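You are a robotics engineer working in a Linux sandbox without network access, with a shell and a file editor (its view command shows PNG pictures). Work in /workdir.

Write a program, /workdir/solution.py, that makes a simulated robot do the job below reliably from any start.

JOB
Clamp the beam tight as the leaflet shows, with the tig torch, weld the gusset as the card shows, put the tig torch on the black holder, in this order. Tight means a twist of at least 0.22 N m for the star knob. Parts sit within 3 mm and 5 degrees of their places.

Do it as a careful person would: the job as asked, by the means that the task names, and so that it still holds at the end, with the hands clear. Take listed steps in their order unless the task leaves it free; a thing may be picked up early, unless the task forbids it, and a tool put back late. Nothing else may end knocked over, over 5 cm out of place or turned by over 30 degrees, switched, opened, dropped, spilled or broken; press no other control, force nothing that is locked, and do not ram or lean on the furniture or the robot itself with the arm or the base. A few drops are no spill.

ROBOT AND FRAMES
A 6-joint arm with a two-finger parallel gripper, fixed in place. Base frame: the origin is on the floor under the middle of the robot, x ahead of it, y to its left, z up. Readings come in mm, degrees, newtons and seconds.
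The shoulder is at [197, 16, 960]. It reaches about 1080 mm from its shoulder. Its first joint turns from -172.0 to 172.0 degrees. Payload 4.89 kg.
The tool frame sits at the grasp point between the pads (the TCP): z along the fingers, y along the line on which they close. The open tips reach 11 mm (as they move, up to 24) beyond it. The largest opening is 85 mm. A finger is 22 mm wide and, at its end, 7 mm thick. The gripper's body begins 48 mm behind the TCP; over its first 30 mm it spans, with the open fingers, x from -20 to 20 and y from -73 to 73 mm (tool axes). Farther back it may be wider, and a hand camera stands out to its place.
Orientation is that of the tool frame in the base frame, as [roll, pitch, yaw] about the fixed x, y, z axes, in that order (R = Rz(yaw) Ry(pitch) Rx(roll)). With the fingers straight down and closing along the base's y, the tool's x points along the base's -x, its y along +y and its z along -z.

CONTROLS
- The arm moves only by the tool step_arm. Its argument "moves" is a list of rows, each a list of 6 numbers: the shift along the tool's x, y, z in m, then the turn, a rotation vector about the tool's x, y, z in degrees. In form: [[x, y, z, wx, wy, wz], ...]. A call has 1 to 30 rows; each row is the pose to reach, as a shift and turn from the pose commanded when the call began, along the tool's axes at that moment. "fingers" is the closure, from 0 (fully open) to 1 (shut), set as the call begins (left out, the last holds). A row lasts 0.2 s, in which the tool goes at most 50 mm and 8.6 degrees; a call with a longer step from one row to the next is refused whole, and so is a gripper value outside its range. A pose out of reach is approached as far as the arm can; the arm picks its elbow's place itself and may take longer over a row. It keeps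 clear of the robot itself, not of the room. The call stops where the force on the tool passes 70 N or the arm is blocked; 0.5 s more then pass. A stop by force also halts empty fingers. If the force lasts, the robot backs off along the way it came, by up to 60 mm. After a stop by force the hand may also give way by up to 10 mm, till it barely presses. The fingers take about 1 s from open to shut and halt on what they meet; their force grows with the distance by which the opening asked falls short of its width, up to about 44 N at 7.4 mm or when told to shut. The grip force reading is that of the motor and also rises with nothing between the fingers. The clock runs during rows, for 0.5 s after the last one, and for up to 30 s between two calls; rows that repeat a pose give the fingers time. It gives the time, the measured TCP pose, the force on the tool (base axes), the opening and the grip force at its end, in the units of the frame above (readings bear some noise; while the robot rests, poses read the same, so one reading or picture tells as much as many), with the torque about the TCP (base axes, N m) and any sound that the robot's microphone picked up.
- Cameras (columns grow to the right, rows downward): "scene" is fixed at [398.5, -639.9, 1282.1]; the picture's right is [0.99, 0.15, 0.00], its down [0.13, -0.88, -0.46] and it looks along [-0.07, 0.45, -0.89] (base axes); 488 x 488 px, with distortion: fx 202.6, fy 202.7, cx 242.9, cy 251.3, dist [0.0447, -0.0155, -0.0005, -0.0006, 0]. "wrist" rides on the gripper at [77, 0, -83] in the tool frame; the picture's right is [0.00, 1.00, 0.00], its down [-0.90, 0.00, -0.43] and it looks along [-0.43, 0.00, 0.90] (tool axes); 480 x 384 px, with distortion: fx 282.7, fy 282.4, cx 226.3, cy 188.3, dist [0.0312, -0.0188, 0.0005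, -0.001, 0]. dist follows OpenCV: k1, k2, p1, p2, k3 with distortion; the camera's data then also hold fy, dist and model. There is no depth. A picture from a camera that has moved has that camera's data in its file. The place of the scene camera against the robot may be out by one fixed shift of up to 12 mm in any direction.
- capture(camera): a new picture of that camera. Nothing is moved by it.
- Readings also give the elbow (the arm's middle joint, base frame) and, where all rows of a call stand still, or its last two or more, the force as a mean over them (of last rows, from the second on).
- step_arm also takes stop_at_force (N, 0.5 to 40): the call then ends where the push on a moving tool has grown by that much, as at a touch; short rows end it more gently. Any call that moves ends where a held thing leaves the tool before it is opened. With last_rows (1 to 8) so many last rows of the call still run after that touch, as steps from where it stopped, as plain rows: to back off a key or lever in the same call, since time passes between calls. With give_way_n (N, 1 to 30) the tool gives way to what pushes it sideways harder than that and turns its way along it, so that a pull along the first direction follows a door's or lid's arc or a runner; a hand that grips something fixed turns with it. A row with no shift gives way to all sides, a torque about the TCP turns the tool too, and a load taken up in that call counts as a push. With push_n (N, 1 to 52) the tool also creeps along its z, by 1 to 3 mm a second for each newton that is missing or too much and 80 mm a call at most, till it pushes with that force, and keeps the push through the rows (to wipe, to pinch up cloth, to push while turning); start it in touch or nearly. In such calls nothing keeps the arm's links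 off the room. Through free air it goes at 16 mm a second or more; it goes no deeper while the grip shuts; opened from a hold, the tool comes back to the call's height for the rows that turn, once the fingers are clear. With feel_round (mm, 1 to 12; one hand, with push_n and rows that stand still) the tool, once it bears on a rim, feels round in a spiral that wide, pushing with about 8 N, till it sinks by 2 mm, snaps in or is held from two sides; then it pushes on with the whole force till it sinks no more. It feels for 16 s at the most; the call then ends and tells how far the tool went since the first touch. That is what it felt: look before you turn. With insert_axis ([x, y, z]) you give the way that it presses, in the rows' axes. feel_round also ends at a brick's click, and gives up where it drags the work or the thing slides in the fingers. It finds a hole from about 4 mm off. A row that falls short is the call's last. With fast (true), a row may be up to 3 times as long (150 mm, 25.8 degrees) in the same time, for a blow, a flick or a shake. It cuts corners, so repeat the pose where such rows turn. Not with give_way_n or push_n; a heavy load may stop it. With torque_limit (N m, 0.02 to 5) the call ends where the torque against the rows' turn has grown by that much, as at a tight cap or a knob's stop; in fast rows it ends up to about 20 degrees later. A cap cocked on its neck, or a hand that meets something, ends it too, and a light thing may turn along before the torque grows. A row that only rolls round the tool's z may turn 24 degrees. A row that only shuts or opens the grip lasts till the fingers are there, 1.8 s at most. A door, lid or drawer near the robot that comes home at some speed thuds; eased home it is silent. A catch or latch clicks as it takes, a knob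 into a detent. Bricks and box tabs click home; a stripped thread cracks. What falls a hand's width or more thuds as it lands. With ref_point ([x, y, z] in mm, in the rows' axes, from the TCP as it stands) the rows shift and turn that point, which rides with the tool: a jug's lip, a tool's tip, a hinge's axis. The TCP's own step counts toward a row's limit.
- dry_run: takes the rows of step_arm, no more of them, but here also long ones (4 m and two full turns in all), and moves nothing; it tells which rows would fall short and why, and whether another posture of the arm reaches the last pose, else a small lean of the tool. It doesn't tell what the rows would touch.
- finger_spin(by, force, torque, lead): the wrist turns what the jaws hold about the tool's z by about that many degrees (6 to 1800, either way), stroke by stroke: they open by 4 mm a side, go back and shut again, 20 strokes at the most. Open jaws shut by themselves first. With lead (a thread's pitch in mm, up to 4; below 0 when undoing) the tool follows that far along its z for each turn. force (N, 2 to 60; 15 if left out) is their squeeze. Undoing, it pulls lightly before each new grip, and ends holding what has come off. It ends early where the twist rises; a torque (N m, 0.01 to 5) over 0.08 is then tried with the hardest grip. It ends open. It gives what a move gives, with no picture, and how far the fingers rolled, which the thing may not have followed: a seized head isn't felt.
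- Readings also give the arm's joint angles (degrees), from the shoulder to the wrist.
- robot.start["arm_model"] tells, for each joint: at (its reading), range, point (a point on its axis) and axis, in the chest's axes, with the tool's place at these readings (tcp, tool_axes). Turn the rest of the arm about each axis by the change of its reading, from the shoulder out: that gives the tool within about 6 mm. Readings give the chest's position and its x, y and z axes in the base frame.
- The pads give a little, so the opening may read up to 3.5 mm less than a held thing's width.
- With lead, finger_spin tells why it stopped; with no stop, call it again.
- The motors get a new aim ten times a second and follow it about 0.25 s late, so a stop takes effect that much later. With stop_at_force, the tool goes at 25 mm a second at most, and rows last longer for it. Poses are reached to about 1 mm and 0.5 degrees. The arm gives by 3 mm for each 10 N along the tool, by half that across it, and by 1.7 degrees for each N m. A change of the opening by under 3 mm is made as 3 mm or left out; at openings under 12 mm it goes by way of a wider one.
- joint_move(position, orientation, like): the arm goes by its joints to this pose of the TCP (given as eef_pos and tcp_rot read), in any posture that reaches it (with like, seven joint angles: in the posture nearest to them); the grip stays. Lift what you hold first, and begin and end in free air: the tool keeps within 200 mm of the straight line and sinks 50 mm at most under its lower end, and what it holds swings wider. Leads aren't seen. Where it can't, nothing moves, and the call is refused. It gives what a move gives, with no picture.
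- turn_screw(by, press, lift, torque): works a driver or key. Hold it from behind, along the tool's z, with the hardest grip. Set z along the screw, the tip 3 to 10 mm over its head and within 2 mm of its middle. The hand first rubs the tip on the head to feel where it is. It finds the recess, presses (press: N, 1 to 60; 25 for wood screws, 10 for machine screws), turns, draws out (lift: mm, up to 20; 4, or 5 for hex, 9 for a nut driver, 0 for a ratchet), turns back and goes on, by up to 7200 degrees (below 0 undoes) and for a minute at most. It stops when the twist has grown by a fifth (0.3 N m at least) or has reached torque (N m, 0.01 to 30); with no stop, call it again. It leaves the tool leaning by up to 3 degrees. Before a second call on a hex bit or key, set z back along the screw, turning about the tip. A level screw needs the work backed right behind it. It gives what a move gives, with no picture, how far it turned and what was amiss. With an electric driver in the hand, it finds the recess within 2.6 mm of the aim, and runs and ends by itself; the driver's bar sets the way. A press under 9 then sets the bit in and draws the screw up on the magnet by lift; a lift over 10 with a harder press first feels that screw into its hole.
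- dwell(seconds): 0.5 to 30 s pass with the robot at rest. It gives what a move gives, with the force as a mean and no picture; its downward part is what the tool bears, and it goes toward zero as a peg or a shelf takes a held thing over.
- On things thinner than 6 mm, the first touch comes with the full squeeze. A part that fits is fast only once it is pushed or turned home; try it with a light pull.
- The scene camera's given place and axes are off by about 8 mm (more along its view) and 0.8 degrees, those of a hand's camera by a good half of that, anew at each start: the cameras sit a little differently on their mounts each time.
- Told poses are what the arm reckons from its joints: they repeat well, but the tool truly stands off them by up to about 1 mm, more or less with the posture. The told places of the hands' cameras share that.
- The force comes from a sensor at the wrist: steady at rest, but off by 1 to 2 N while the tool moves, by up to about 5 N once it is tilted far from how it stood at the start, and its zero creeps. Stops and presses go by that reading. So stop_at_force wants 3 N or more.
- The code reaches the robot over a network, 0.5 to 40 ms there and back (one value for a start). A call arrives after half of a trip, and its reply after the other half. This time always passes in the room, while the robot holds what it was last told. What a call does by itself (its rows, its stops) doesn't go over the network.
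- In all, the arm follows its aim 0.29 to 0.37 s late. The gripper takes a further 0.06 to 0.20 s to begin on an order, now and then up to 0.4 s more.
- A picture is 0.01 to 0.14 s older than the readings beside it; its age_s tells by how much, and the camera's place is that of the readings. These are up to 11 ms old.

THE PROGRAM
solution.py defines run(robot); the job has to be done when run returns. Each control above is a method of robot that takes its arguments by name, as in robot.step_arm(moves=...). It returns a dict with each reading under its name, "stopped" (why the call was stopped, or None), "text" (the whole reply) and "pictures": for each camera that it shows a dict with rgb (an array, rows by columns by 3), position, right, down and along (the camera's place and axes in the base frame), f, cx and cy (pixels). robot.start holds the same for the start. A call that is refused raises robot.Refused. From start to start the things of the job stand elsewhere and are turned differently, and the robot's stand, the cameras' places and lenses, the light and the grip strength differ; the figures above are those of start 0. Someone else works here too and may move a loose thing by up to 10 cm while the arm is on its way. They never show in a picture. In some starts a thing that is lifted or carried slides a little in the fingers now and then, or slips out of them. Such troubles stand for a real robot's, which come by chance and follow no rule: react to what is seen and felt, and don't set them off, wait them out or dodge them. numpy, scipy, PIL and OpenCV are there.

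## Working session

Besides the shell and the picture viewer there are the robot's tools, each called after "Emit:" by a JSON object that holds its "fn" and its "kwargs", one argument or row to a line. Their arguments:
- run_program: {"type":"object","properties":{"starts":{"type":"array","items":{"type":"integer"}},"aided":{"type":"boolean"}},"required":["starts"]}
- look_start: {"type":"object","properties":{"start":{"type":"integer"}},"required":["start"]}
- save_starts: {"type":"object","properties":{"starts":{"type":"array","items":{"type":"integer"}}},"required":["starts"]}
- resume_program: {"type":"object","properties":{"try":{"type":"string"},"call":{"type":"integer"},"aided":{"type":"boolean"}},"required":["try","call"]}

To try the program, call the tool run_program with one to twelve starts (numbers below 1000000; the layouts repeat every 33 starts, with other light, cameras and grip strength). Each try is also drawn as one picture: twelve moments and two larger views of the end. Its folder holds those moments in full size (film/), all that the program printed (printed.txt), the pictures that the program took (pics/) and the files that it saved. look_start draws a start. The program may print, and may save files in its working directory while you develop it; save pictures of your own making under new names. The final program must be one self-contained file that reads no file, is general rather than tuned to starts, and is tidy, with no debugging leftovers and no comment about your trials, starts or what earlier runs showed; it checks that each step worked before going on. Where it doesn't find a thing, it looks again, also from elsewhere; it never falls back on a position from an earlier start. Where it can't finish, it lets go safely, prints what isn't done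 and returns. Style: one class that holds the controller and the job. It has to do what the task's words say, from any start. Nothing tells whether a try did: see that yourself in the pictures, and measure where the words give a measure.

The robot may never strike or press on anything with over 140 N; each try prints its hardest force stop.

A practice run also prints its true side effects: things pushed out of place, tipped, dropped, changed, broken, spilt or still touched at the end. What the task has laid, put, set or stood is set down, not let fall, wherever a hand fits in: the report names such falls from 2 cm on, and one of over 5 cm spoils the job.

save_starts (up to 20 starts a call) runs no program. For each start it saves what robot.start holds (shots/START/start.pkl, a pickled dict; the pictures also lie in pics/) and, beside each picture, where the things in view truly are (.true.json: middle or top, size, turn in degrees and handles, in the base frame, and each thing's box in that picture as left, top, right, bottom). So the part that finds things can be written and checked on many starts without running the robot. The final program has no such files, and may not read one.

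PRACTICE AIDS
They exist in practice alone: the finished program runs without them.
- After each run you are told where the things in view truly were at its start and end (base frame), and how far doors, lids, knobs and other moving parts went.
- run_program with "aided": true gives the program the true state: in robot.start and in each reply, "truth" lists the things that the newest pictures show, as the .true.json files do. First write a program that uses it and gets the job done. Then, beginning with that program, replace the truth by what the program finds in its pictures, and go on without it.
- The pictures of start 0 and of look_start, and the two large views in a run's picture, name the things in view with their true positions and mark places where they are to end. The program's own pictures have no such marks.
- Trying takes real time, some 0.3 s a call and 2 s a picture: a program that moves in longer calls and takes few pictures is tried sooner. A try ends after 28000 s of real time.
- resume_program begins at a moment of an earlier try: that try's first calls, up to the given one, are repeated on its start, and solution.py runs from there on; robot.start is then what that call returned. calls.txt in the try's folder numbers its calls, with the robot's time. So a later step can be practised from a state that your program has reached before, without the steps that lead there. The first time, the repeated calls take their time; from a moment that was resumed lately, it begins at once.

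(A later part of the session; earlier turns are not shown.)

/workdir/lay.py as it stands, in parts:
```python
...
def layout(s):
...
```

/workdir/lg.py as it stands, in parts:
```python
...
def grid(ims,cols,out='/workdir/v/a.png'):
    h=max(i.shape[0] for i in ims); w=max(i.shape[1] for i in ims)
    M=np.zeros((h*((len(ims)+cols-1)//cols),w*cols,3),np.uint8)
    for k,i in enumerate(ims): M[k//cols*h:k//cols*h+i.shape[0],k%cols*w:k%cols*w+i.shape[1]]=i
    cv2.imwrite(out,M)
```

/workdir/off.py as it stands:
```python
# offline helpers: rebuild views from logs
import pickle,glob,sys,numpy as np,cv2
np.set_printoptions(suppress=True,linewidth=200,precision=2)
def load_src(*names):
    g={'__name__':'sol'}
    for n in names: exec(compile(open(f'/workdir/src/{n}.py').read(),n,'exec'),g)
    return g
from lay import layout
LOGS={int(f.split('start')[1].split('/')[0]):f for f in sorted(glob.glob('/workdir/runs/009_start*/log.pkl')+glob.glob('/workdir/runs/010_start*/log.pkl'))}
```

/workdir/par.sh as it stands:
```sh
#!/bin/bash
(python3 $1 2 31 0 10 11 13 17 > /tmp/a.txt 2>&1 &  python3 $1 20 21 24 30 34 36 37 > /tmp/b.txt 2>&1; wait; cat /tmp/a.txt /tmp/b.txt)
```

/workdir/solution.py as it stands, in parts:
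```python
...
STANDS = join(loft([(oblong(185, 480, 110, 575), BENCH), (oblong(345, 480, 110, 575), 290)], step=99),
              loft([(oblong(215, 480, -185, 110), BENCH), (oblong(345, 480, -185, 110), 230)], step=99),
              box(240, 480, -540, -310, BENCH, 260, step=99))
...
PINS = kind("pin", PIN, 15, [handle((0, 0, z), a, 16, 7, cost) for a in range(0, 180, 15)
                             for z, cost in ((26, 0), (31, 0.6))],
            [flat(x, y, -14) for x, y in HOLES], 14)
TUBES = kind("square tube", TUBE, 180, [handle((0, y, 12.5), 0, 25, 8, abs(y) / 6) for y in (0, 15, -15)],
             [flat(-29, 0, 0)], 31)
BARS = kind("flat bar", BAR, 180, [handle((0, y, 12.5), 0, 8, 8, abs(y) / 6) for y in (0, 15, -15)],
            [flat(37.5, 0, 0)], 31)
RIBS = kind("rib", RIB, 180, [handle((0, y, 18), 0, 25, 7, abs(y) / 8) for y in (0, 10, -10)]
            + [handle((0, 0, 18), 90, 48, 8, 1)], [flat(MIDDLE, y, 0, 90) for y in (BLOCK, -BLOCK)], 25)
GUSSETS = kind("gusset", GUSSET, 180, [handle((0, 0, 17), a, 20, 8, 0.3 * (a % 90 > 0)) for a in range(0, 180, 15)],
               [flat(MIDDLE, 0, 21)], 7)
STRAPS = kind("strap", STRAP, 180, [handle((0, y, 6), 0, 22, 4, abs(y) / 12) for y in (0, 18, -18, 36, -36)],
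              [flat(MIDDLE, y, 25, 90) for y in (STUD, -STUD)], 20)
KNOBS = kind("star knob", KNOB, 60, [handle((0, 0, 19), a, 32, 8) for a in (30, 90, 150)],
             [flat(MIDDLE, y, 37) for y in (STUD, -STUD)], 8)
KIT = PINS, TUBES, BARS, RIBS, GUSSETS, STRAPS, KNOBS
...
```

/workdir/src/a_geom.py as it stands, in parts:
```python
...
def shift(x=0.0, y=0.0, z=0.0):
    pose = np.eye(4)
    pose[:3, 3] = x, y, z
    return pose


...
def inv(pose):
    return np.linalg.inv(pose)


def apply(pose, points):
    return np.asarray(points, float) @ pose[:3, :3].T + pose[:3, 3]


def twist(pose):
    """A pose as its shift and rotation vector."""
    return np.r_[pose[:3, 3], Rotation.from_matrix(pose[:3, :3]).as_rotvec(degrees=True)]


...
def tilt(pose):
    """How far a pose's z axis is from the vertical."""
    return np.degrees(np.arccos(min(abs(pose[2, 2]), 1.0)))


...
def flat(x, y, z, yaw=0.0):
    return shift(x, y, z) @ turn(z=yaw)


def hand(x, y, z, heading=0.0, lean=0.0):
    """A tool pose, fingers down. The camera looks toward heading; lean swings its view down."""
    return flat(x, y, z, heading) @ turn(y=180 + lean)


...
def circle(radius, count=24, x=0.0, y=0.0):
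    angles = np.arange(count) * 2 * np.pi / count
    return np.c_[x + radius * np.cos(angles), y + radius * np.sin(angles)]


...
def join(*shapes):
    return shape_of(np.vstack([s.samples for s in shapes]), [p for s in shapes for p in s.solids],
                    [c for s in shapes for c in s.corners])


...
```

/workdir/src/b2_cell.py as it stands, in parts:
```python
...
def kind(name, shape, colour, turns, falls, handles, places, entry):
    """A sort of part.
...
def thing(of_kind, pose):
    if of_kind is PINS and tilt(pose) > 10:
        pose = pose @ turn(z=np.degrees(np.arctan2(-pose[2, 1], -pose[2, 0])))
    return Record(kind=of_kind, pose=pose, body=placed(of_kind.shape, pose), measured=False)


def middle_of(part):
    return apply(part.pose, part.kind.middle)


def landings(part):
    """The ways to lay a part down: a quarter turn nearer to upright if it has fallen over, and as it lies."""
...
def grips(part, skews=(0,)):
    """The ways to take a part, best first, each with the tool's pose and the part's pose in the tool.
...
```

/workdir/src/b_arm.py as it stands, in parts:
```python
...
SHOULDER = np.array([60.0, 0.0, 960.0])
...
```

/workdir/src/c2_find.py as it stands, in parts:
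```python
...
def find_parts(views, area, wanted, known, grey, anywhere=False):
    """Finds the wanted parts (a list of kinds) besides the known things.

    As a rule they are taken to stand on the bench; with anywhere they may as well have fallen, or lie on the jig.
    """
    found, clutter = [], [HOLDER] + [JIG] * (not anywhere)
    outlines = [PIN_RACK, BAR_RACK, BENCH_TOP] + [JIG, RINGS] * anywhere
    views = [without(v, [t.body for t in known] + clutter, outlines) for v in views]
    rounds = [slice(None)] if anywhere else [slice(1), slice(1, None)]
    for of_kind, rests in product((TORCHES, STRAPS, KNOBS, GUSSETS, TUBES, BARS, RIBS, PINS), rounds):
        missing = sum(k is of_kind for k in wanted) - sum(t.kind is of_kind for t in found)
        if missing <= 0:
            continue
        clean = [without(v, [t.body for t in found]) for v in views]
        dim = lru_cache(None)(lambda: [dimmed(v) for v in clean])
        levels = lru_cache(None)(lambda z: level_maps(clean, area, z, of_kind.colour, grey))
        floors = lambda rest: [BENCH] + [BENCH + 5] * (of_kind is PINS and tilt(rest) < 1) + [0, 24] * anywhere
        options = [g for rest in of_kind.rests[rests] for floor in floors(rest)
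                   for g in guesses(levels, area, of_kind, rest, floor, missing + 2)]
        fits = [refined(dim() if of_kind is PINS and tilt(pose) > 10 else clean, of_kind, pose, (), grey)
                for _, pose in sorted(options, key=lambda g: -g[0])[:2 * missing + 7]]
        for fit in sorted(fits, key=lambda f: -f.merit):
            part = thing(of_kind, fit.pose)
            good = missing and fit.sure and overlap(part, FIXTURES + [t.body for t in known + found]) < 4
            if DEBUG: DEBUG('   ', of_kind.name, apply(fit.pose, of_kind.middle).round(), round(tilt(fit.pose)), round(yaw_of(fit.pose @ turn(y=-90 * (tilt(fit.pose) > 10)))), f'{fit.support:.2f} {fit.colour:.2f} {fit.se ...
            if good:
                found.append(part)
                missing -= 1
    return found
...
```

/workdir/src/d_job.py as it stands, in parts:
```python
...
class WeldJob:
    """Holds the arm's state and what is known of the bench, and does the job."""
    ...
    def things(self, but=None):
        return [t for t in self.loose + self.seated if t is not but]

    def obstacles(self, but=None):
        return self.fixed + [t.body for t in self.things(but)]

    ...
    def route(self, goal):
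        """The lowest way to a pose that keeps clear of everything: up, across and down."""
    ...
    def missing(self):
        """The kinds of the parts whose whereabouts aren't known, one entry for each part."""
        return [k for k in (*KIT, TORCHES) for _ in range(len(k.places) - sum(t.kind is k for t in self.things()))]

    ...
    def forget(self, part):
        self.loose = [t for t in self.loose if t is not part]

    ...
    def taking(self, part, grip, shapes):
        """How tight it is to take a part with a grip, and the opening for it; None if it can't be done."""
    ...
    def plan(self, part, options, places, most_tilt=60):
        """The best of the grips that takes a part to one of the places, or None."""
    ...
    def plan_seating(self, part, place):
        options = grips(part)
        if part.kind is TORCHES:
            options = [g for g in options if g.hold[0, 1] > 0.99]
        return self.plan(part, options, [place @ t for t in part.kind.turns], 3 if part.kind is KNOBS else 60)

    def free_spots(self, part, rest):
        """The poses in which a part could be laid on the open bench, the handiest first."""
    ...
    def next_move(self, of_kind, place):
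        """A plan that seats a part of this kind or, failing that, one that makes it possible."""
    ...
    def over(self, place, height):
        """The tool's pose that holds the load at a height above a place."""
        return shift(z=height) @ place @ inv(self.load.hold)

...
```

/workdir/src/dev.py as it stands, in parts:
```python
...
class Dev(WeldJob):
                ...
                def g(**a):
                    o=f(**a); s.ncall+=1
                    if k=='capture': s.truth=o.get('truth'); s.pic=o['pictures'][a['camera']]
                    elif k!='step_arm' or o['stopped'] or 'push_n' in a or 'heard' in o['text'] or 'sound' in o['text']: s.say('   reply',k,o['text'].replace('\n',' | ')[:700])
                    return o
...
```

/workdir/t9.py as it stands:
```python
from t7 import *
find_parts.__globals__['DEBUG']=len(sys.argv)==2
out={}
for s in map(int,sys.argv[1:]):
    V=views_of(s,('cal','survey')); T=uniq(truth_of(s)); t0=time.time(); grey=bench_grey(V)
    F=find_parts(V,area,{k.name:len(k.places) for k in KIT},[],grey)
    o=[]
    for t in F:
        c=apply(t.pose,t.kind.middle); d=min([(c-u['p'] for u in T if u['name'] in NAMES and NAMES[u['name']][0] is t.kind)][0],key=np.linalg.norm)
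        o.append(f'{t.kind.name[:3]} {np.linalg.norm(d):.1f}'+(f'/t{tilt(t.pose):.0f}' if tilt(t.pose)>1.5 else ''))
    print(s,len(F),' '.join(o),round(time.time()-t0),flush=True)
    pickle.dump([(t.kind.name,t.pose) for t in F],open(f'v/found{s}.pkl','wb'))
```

```bash
cd /workdir && python3 - <<'EOF'
s=open('t9.py').read()
s=s.replace("find_parts.__globals__['DEBUG']=len(sys.argv)==2","find_parts.__globals__['DEBUG']=print if len(sys.argv)==2 else None")
s=s.replace("{k.name:len(k.places) for k in KIT},[],grey)","[k for k in KIT for _ in k.places],[thing(TORCHES,TORCH_HOME)],grey)")
open('t9.py','w').write(s)
EOF
export OMP_NUM_THREADS=1 OPENBLAS_NUM_THREADS=1; ./par.sh t9.py
cat > tp.py <<'EOF'
from lg import *
import time,os
NAMES={'locating pin':(PINS,22.5,0),'short square tube':(TUBES,12.5,90),'flat bar':(BARS,12.5,90),'channel rib':(RIBS,12.5,0),'gusset':(GUSSETS,13,90),'clamp strap':(STRAPS,6,0),'star knob':(KNOBS,12.5,0)}
K={k.name:k for k in KIT}
def make(s):
    O,a,R,T=layout(s); F=flat(*O,758,np.degrees(a))
    j=WeldJob(Record(start=dict(eef_pos=[0,0,0],tcp_rot=[180,0,0]))); j.frame=F; j.aim=hand(0,0,150,0); j.fixed=FIXTURES+[STANDS]
    j.loose=[thing(TORCHES,TORCH_HOME)]
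    f=[f'v/found{x}.pkl' for x in (s,s+33) if os.path.exists(f'v/found{x}.pkl')]
    if f: j.loose+=[thing(K[n],p) for n,p in pickle.load(open(f[0],'rb'))]
    else:
        for t in T:
            if t['name'] in NAMES:
                k,h,b=NAMES[t['name']]; p=apply(inv(F),t['centre']); th=thing(k,flat(*(p-[0,0,h]),t['yaw']-np.degrees(a)+b))
                if not any(np.linalg.norm(u.pose[:3,3]-th.pose[:3,3])<4 for u in j.loose): j.loose.append(th)
    return j
def lean(t): return f'{tilt(t):.0f}'
def sim(s):
    j=make(s); o=[]; t0=time.time(); miss=[k.name for k in j.missing()]
    for k in KIT+(TORCHES,):
        for place in sorted(k.places,key=lambda p:-np.linalg.norm((j.frame@p)[:2,3]-SHOULDER[:2])):
            if not any(t.kind is k for t in j.loose): continue
            for _ in range(5):
                t1=time.time(); p=j.next_move(k,place)
                if p is None:
                    o.append(f'FAIL {k.name} {[middle_of(t).round() for t in j.loose if t.kind is k]}'); j.forget([t for t in j.loose if t.kind is k][0]); j.seated.append(thing(k,place)); break
                dt=time.time()-t1
                try:
                    j.opening=85; j.route(shift(z=HOVER)@p.grip.tool); j.opening=p.grip.width
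                    j.forget(p.part); j.load=Record(kind=p.part.kind,hold=p.grip.hold); j.aim=shift(z=32)@p.grip.tool
                    j.route(j.over(p.place,k.entry+12))
                except RuntimeError as e: o.append('NOROUTE '+k.name)
                j.aim=shift(z=HOVER)@p.place@inv(p.grip.hold); j.load=None; j.forget(p.part)
                if p.parking or p.cost>1.5 or dt>5: o.append(f'{"PARK " if p.parking else ""}{p.part.kind.name}{middle_of(p.part)[:2].round()} c{p.cost:.1f} l{lean(p.grip.tool)}/{lean(j.aim)} sk{p.grip.skew} gap{(p.opening-p.grip.width)/2:.1f} {dt:.0f}s')
                (j.loose if p.parking else j.seated).append(thing(p.part.kind,p.place))
                if not p.parking: break
    print(s,f'{time.time()-t0:.0f}s',miss or '',' | '.join(o),flush=True)
if __name__=='__main__':
    for s in map(int,sys.argv[1:]): sim(s)
EOF
(timeout 420 python3 tp.py $(seq 0 2 32) > /tmp/a.txt 2>&1 & timeout 420 python3 tp.py $(seq 1 2 31) > /tmp/b.txt 2>&1; wait; cat /tmp/a.txt /tmp/b.txt)
```

```text
Traceback (most recent call last):
  File "/workdir/t9.py", line 6, in <module>
    F=find_parts(V,area,[k for k in KIT for _ in k.places],[thing(TORCHES,TORCH_HOME)],grey)
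  File "c2_find", line 183, in find_parts
  File "c2_find", line 182, in <lambda>
TypeError: can't multiply sequence by non-int of type 'numpy.bool'
Traceback (most recent call last):
  File "/workdir/t9.py", line 6, in <module>
    F=find_parts(V,area,[k for k in KIT for _ in k.places],[thing(TORCHES,TORCH_HOME)],grey)
  File "c2_find", line 183, in find_parts
  File "c2_find", line 182, in <lambda>
TypeError: can't multiply sequence by non-int of type 'numpy.bool'
0 12s  flat bar[-101.  -80.] c4.8 l0/0 sk0 gap4.5 3s | strap[-231. -320.] c8.3 l40/40 sk0 gap7.0 1s
2 21s  PARK pin[-99.  76.] c1.1 l10/10 sk0 gap7.0 5s | pin[-210. -100.] c7.0 l40/50 sk0 gap7.0 3s | square tube[-174.  108.] c2.0 l10/10 sk0 gap4.5 0s | strap[ -79. -310.] c8.5 l40/40 sk0 gap7.0 3s | PARK star knob[  44. -344.] c4.0 l30/30 sk0 gap7.0 1s
4 20s  FAIL pin [array([114., 192., -10.])] | strap[  45. -404.] c2.1 l30/30 sk0 gap7.0 4s | strap[-101. -214.] c6.4 l40/40 sk0 gap7.0 4s | PARK star knob[ 133. -315.] c10.4 l40/40 sk15 gap10.6 1s
6 8s ['pin'] PARK star knob[ 141. -332.] c2.0 l30/30 sk0 gap7.0 0s
8 13s  strap[ -84. -256.] c6.5 l30/30 sk0 gap2.5 5s
10 15s  pin[-11. 233.] c6.5 l30/43 sk0 gap2.5 7s
12 18s  strap[ -84. -276.] c4.5 l20/20 sk0 gap2.5 4s
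14 21s  rib[169. 140.] c6.1 l30/30 sk0 gap7.0 4s
16 9s ['pin', 'pin'] 
18 72s  FAIL flat bar [array([-94., -34.,  -6.])] | strap[ -78. -277.] c2.2 l30/30 sk0 gap7.0 5s | PARK strap[ 193. -346.] c7.5 l40/40 sk-30 gap15.1 11s
20 23s  PARK pin[-99.  24.] c1.3 l10/10 sk0 gap7.0 8s | pin[-150.  230.] c8.0 l40/50 sk0 gap7.0 5s
22 88s  PARK strap[  98. -317.] c2.9 l20/20 sk15 gap10.3 35s | strap[ -60. -370.] c0.5 l10/10 sk0 gap7.0 7s | FAIL strap [array([-103., -267.,  -12.])]
24 37s  FAIL pin [array([107.,  76.,  -9.])] | rib[148. 431.] c0.1 l0/0 sk0 gap7.0 6s | PARK rib[ 82. 232.] c3.1 l0/0 sk15 gap10.8 10s | strap[ -73. -335.] c2.0 l20/20 sk0 gap4.5 1s
26 8s  PARK star knob[  88. -239.] c0.3 l10/10 sk0 gap7.0 1s
28 17s ['star knob'] 
30 17s  FAIL pin [array([102., 438., -10.])] | PARK strap[  78. -366.] c10.9 l40/40 sk-15 gap10.3 1s | PARK star knob[  89. -265.] c3.1 l20/20 sk15 gap10.6 0s
32 12s ['pin'] strap[-100. -385.] c3.0 l20/20 sk0 gap7.0 2s
1 14s  pin[-160.   30.] c2.3 l30/24 sk0 gap7.0 5s | strap[ -62. -273.] c2.2 l20/20 sk0 gap2.5 1s
3 11s  PARK star knob[-209. -286.] c3.7 l30/30 sk0 gap7.0 1s
5 12s ['strap'] PARK star knob[157. -38.] c2.7 l20/20 sk0 gap7.0 1s
7 11s  flat bar[-35. 224.] c2.5 l0/0 sk0 gap3.0 1s
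9 10s  
11 15s ['rib'] FAIL pin [array([101., 126., -10.])] | flat bar[-39. 218.] c8.0 l0/0 sk0 gap3.0 2s | PARK star knob[ 133. -331.] c0.9 l20/20 sk0 gap7.0 0s
13 10s  pin[ 35. 438.] c7.3 l30/60 sk0 gap7.0 2s | strap[  87. -240.] c2.2 l30/30 sk0 gap7.0 0s | PARK star knob[148. -52.] c0.3 l10/10 sk0 gap7.0 0s | PARK star knob[  -9. -437.] c0.3 l10/10 sk0 gap7.0 0s
15 10s  rib[124. 314.] c1.9 l10/10 sk0 gap2.5 1s | PARK star knob[  74. -357.] c0.3 l10/10 sk0 gap7.0 0s
17 9s  PARK star knob[  63. -295.] c1.9 l20/20 sk0 gap7.0 1s
19 7s ['star knob'] 
21 14s  PARK rib[137. 343.] c3.0 l30/30 sk0 gap7.0 1s | PARK star knob[ 151. -104.] c0.9 l20/20 sk0 gap7.0 1s
23 21s  strap[  99. -310.] c0.3 l10/10 sk0 gap7.0 6s | strap[ -71. -219.] c5.0 l20/20 sk0 gap7.0 5s
25 13s  
27 21s  strap[-227. -297.] c12.3 l50/50 sk0 gap2.5 4s | PARK star knob[  68. -391.] c1.0 l20/20 sk0 gap7.0 1s
29 9s ['pin'] 
31 21s  pin[-172.  141.] c10.9 l30/56 sk0 gap2.5 3s | flat bar[-102. -128.] c2.4 l20/20 sk0 gap3.0 2s | PARK strap[ 106. -261.] c7.7 l40/40 sk30 gap15.1 1s | PARK star knob[ -21. -271.] c0.2 l10/10 sk0 gap7.0 1s
```

```bash
cd /workdir && sed -i 's/\[BENCH + 5\] \* (of_kind is PINS and tilt(rest) < 1)/[BENCH + 5] * (of_kind is PINS and rest is PINS.rests[0])/' src/c2_find.py && export OMP_NUM_THREADS=1 OPENBLAS_NUM_THREADS=1; ./par.sh t9.py
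cat > tp2.py <<'EOF'
from tp import *
for s in (4,11,24,30):
    j=make(s); part=[t for t in j.loose if t.kind is PINS and tilt(t.pose)>10][0]
    j.loose=[t for t in j.loose if t.kind is not PINS or t is part]
    places=sorted(PINS.places,key=lambda p:-np.linalg.norm((j.frame@p)[:2,3]-SHOULDER[:2])); j.seated=[thing(PINS,p) for p in places[:5]]
    sh=j.obstacles(but=part); op=[g for g in grips(part,(0,-15,15,-30,30)) if j.taking(part,g,sh)]
    print(s,twist(part.pose),'r',np.linalg.norm((j.frame@part.pose)[:2,3]-SHOULDER[:2]),len(op),[(round(g.cost,1),round(tilt(g.tool)),g.skew,round(g.hold[2,2],2)) for g in op[:12]])
    n=0
    for place in islice(j.free_spots(part,landings(part)[0]),150):
        p=j.plan(part,op[:12],[place],65); n+=bool(p)
    print('  park ok',n,'last',twist(place))
EOF
python3 tp2.py
```

```text
2 15 str 1.2 str 1.4 sta 1.2 sta 0.6 gus 0.2 squ 0.4 fla 0.4 rib 0.8 rib 0.7 pin 0.5 pin 0.7 pin 0.3 pin 0.3 pin 0.8 pin 2.1/t90 29
31 15 str 1.9 str 1.9 sta 1.3 sta 1.5 gus 1.8 squ 1.3 fla 1.7 rib 1.6 rib 1.3 pin 1.3 pin 0.9 pin 1.8 pin 1.2 pin 1.5 pin 1.1/t88 25
0 15 str 1.7 str 1.1 sta 1.3 sta 2.5 gus 1.6 squ 1.0 fla 2.0 rib 1.8 rib 2.3 pin 2.2 pin 1.9 pin 2.2 pin 1.8 pin 2.3 pin 2.8 17
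10 15 str 1.3 str 1.2 sta 0.8 sta 1.6 gus 0.8 squ 1.4 fla 1.0 rib 1.4 rib 0.7 pin 1.3 pin 1.4 pin 1.2 pin 0.5 pin 0.9 pin 2.1/t90 28
11 15 str 1.1 str 1.6 sta 1.7 sta 1.5 gus 1.9 squ 1.1 fla 0.9 rib 1.7 rib 1.2 pin 1.2 pin 2.0 pin 1.4 pin 1.2 pin 1.3 pin 0.9/t90 26
13 15 str 1.4 str 1.7 sta 1.6 sta 0.7 gus 0.5 squ 1.2 fla 1.2 rib 0.8 rib 1.1 pin 0.6 pin 1.6 pin 0.2 pin 0.8 pin 1.1 pin 0.6/t90 28
17 15 str 0.6 str 0.8 sta 1.1 sta 0.8 gus 0.7 squ 1.6 fla 1.1 rib 0.5 rib 0.5 pin 1.0 pin 0.3 pin 0.5 pin 0.5 pin 1.3 pin 0.8 17
20 15 str 1.2 str 1.3 sta 1.3 sta 1.5 gus 0.9 squ 0.9 fla 1.2 rib 0.9 rib 0.8 pin 1.3 pin 1.4 pin 0.8 pin 1.2 pin 1.3 pin 2.4/t90 27
21 15 str 0.8 str 1.5 sta 0.7 sta 0.8 gus 1.5 squ 1.3 fla 0.8 rib 1.6 rib 0.9 pin 1.5 pin 1.6 pin 1.2 pin 1.6 pin 1.4 pin 1.7 18
24 15 str 1.1 str 1.2 sta 0.3 sta 0.5 gus 1.0 squ 0.6 fla 1.2 rib 0.5 rib 0.8 pin 0.5 pin 1.5 pin 1.0 pin 1.3 pin 0.9 pin 0.8/t90 26
30 15 str 1.4 str 1.5 sta 1.4 sta 0.9 gus 0.7 squ 0.8 fla 1.2 rib 1.4 rib 1.5 pin 1.3 pin 1.2 pin 1.0 pin 1.4 pin 0.9 pin 1.2/t90 28
34 15 str 1.2 str 1.1 sta 1.7 sta 1.1 gus 1.3 squ 1.6 fla 4.5 rib 1.4 rib 1.8 pin 1.3 pin 1.3 pin 1.6 pin 1.4 pin 1.9 pin 3.0/t56 24
36 15 str 0.8 str 0.5 sta 0.8 sta 0.8 gus 0.5 squ 1.2 fla 1.5 rib 1.3 rib 0.3 pin 1.4 pin 0.7 pin 0.6 pin 0.4 pin 0.7 pin 0.6 18
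37 15 str 1.9 str 1.3 sta 0.8 sta 0.8 gus 1.4 squ 1.2 fla 0.9 rib 1.4 rib 1.2 pin 1.2 pin 1.4 pin 1.0 pin 0.9 pin 1.2 pin 1.9/t90 27
4 [ 92.61 194.84 -11.09   2.64  89.97  -2.64] r 836.6519054595815 241 [(0.8, 0, 0, np.float64(-0.0)), (0.8, 0, 0, np.float64(-0.0)), (0.9, 10, 0, np.float64(0.17)), (0.9, 10, 0, np.float64(0.17)), (0.9, 10, 0, np.float64(-0.17)), (1.2, 20, 0, np.float64(0.34)), (1.2, 20, 0, np.float64(0.34)), (1.4, 0, 0, np.float64(-0.0)), (1.4, 0, 0, np.float64(-0.0)), (1.5, 10, 0, np.float64(0.17)), (1.5, 10, 0, np.float64(0.17)), (1.5, 10, 0, np.float64(-0.17))]
  park ok 150 last [-88.45 432.51 -10.    71.75  67.66 -71.75]
11 [ 79.26 126.66 -10.56   1.06  90.    -1.06] r 774.9203594596484 281 [(0.8, 0, 0, np.float64(-0.0)), (0.8, 0, 0, np.float64(-0.0)), (0.9, 10, 0, np.float64(-0.17)), (0.9, 10, 0, np.float64(0.17)), (0.9, 10, 0, np.float64(0.17)), (0.9, 10, 0, np.float64(-0.17)), (1.2, 20, 0, np.float64(0.34)), (1.2, 20, 0, np.float64(0.34)), (1.2, 20, 0, np.float64(-0.34)), (1.4, 0, 0, np.float64(-0.0)), (1.4, 0, 0, np.float64(-0.0)), (1.5, 10, 0, np.float64(-0.17))]
  park ok 150 last [ 30.62 492.51 -10.    70.27  68.64 -70.27]
24 [84.95 71.31 -9.62 -5.49 89.88  5.49] r 695.1094536340939 343 [(0.0, 0, 0, np.float64(-0.0)), (0.0, 0, 0, np.float64(-0.0)), (0.1, 10, 0, np.float64(-0.17)), (0.1, 10, 0, np.float64(0.17)), (0.1, 10, 0, np.float64(0.17)), (0.1, 10, 0, np.float64(-0.17)), (0.4, 20, 0, np.float64(0.34)), (0.4, 20, 0, np.float64(0.34)), (0.4, 20, 0, np.float64(-0.34)), (0.6, 0, 0, np.float64(-0.0)), (0.6, 0, 0, np.float64(-0.0)), (0.7, 10, 0, np.float64(-0.17))]
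  park ok 0 last [  -3.23 -227.58  -10.     64.11   72.45  -64.11]
30 [ 85.62 422.07  -9.78 -34.41  85.14  34.41] r 845.8573303199317 374 [(0.0, 0, 0, np.float64(-0.0)), (0.0, 0, 0, np.float64(-0.0)), (0.1, 10, 0, np.float64(-0.17)), (0.1, 10, 0, np.float64(0.17)), (0.1, 10, 0, np.float64(0.17)), (0.1, 10, 0, np.float64(-0.17)), (0.4, 20, 0, np.float64(0.34)), (0.4, 20, 0, np.float64(0.34)), (0.6, 0, 0, np.float64(-0.0)), (0.6, 0, 0, np.float64(-0.0)), (0.7, 10, 0, np.float64(-0.17)), (0.7, 10, 0, np.float64(0.17))]
  park ok 0 last [-106.17  486.7   -10.     35.94   84.7   -35.94]
```

```bash
cd /workdir && cat > tp2.py <<'EOF'
from tp import *
for s in (4,11,24,30):
    j=make(s); part=[t for t in j.loose if t.kind is PINS and tilt(t.pose)>10][0]
    j.loose=[t for t in j.loose if t.kind is not PINS]
    places=sorted(PINS.places,key=lambda p:-np.linalg.norm((j.frame@p)[:2,3]-SHOULDER[:2]))
    P=list(islice(j.free_spots(part,landings(part)[0]),0,60,7))
    for k,pl in enumerate(places):
      if k in (0,4,5):
        j.seated=[thing(PINS,p) for p in places if p is not pl]
        R=[j.plan_seating(thing(PINS,p),pl) for p in [part.pose]+P]
        print(s,pl[:2,3],[r and f'{r.cost:.1f}' for r in R],flush=True)
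EOF
python3 tp2.py
```

```text
4 [  50.5 -130. ] [None, None, None, None, None, None, None, None, None, None]
4 [-29.2 169. ] [None, '6.9', '7.1', '6.9', '7.0', '7.0', '7.1', '6.9', '6.8', '7.0']
4 [-50.5 130. ] [None, '6.9', '7.3', '6.9', '7.0', '7.0', '7.0', '6.9', '6.8', '7.0']
11 [  50.5 -130. ] [None, None, '7.1', '7.2', '8.3', '7.3', '7.0', '7.3', None, '7.1']
11 [-29.2 169. ] [None, None, '6.9', '6.9', '7.1', '6.8', '7.0', '6.9', None, '7.2']
11 [-50.5 130. ] [None, None, '6.9', '7.0', '7.2', '6.8', '7.0', '6.9', None, '7.0']
24 [  50.5 -130. ] [None, None, '7.1', None, '7.2', None, '7.2', '7.1', None, '7.4']
24 [-29.2 169. ] [None, None, '6.9', None, '7.2', None, '7.2', '7.0', '6.9', '7.0']
24 [-50.5 130. ] [None, None, '6.9', None, '7.2', None, '7.2', '7.0', '7.4', '7.0']
30 [  50.5 -130. ] [None, None, None, None, None, None, None, None, None, None]
30 [-29.2 169. ] [None, None, '7.1', '7.0', '7.1', '6.9', '7.1', '7.0', '6.9', '7.1']
30 [-50.5 130. ] [None, None, '7.1', '7.0', '7.1', '6.9', '7.1', '7.0', '6.9', '7.0']
```

```bash
cd /workdir && cat > tp3.py <<'EOF'
from tp import *
def top(j,x0,x1,y0,y1,sc,extra=()):
    im=np.full((int((x1-x0)*sc),int((y1-y0)*sc),3),255,np.uint8)
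    P=lambda c:np.c_[(y1-c[:,1])*sc,(x1-c[:,0])*sc].astype(np.int32)
    for sh,col in [(s,(120,120,120)) for s in j.fixed]+[(t.body,(255,0,0)) for t in j.things()]+[(e,(0,0,255)) for e in extra]:
        for c in sh.corners: cv2.polylines(im,[cv2.convexHull(P(c))],True,col,1)
    s=apply(inv(j.frame),SHOULDER); cv2.circle(im,tuple(map(int,P(s[None])[0])),int(915*sc),(0,160,0),1)
    return im
if __name__=='__main__':
    ims=[]
    for s in map(int,sys.argv[1:]):
        im=top(make(s),-270,260,-520,600,0.8); cv2.putText(im,str(s),(5,20),0,.7,(0,0,255),2); ims.append(im)
    grid(ims,2)
EOF
python3 tp3.py 22 18 27 0 2 31
```

```text
(no output)
```

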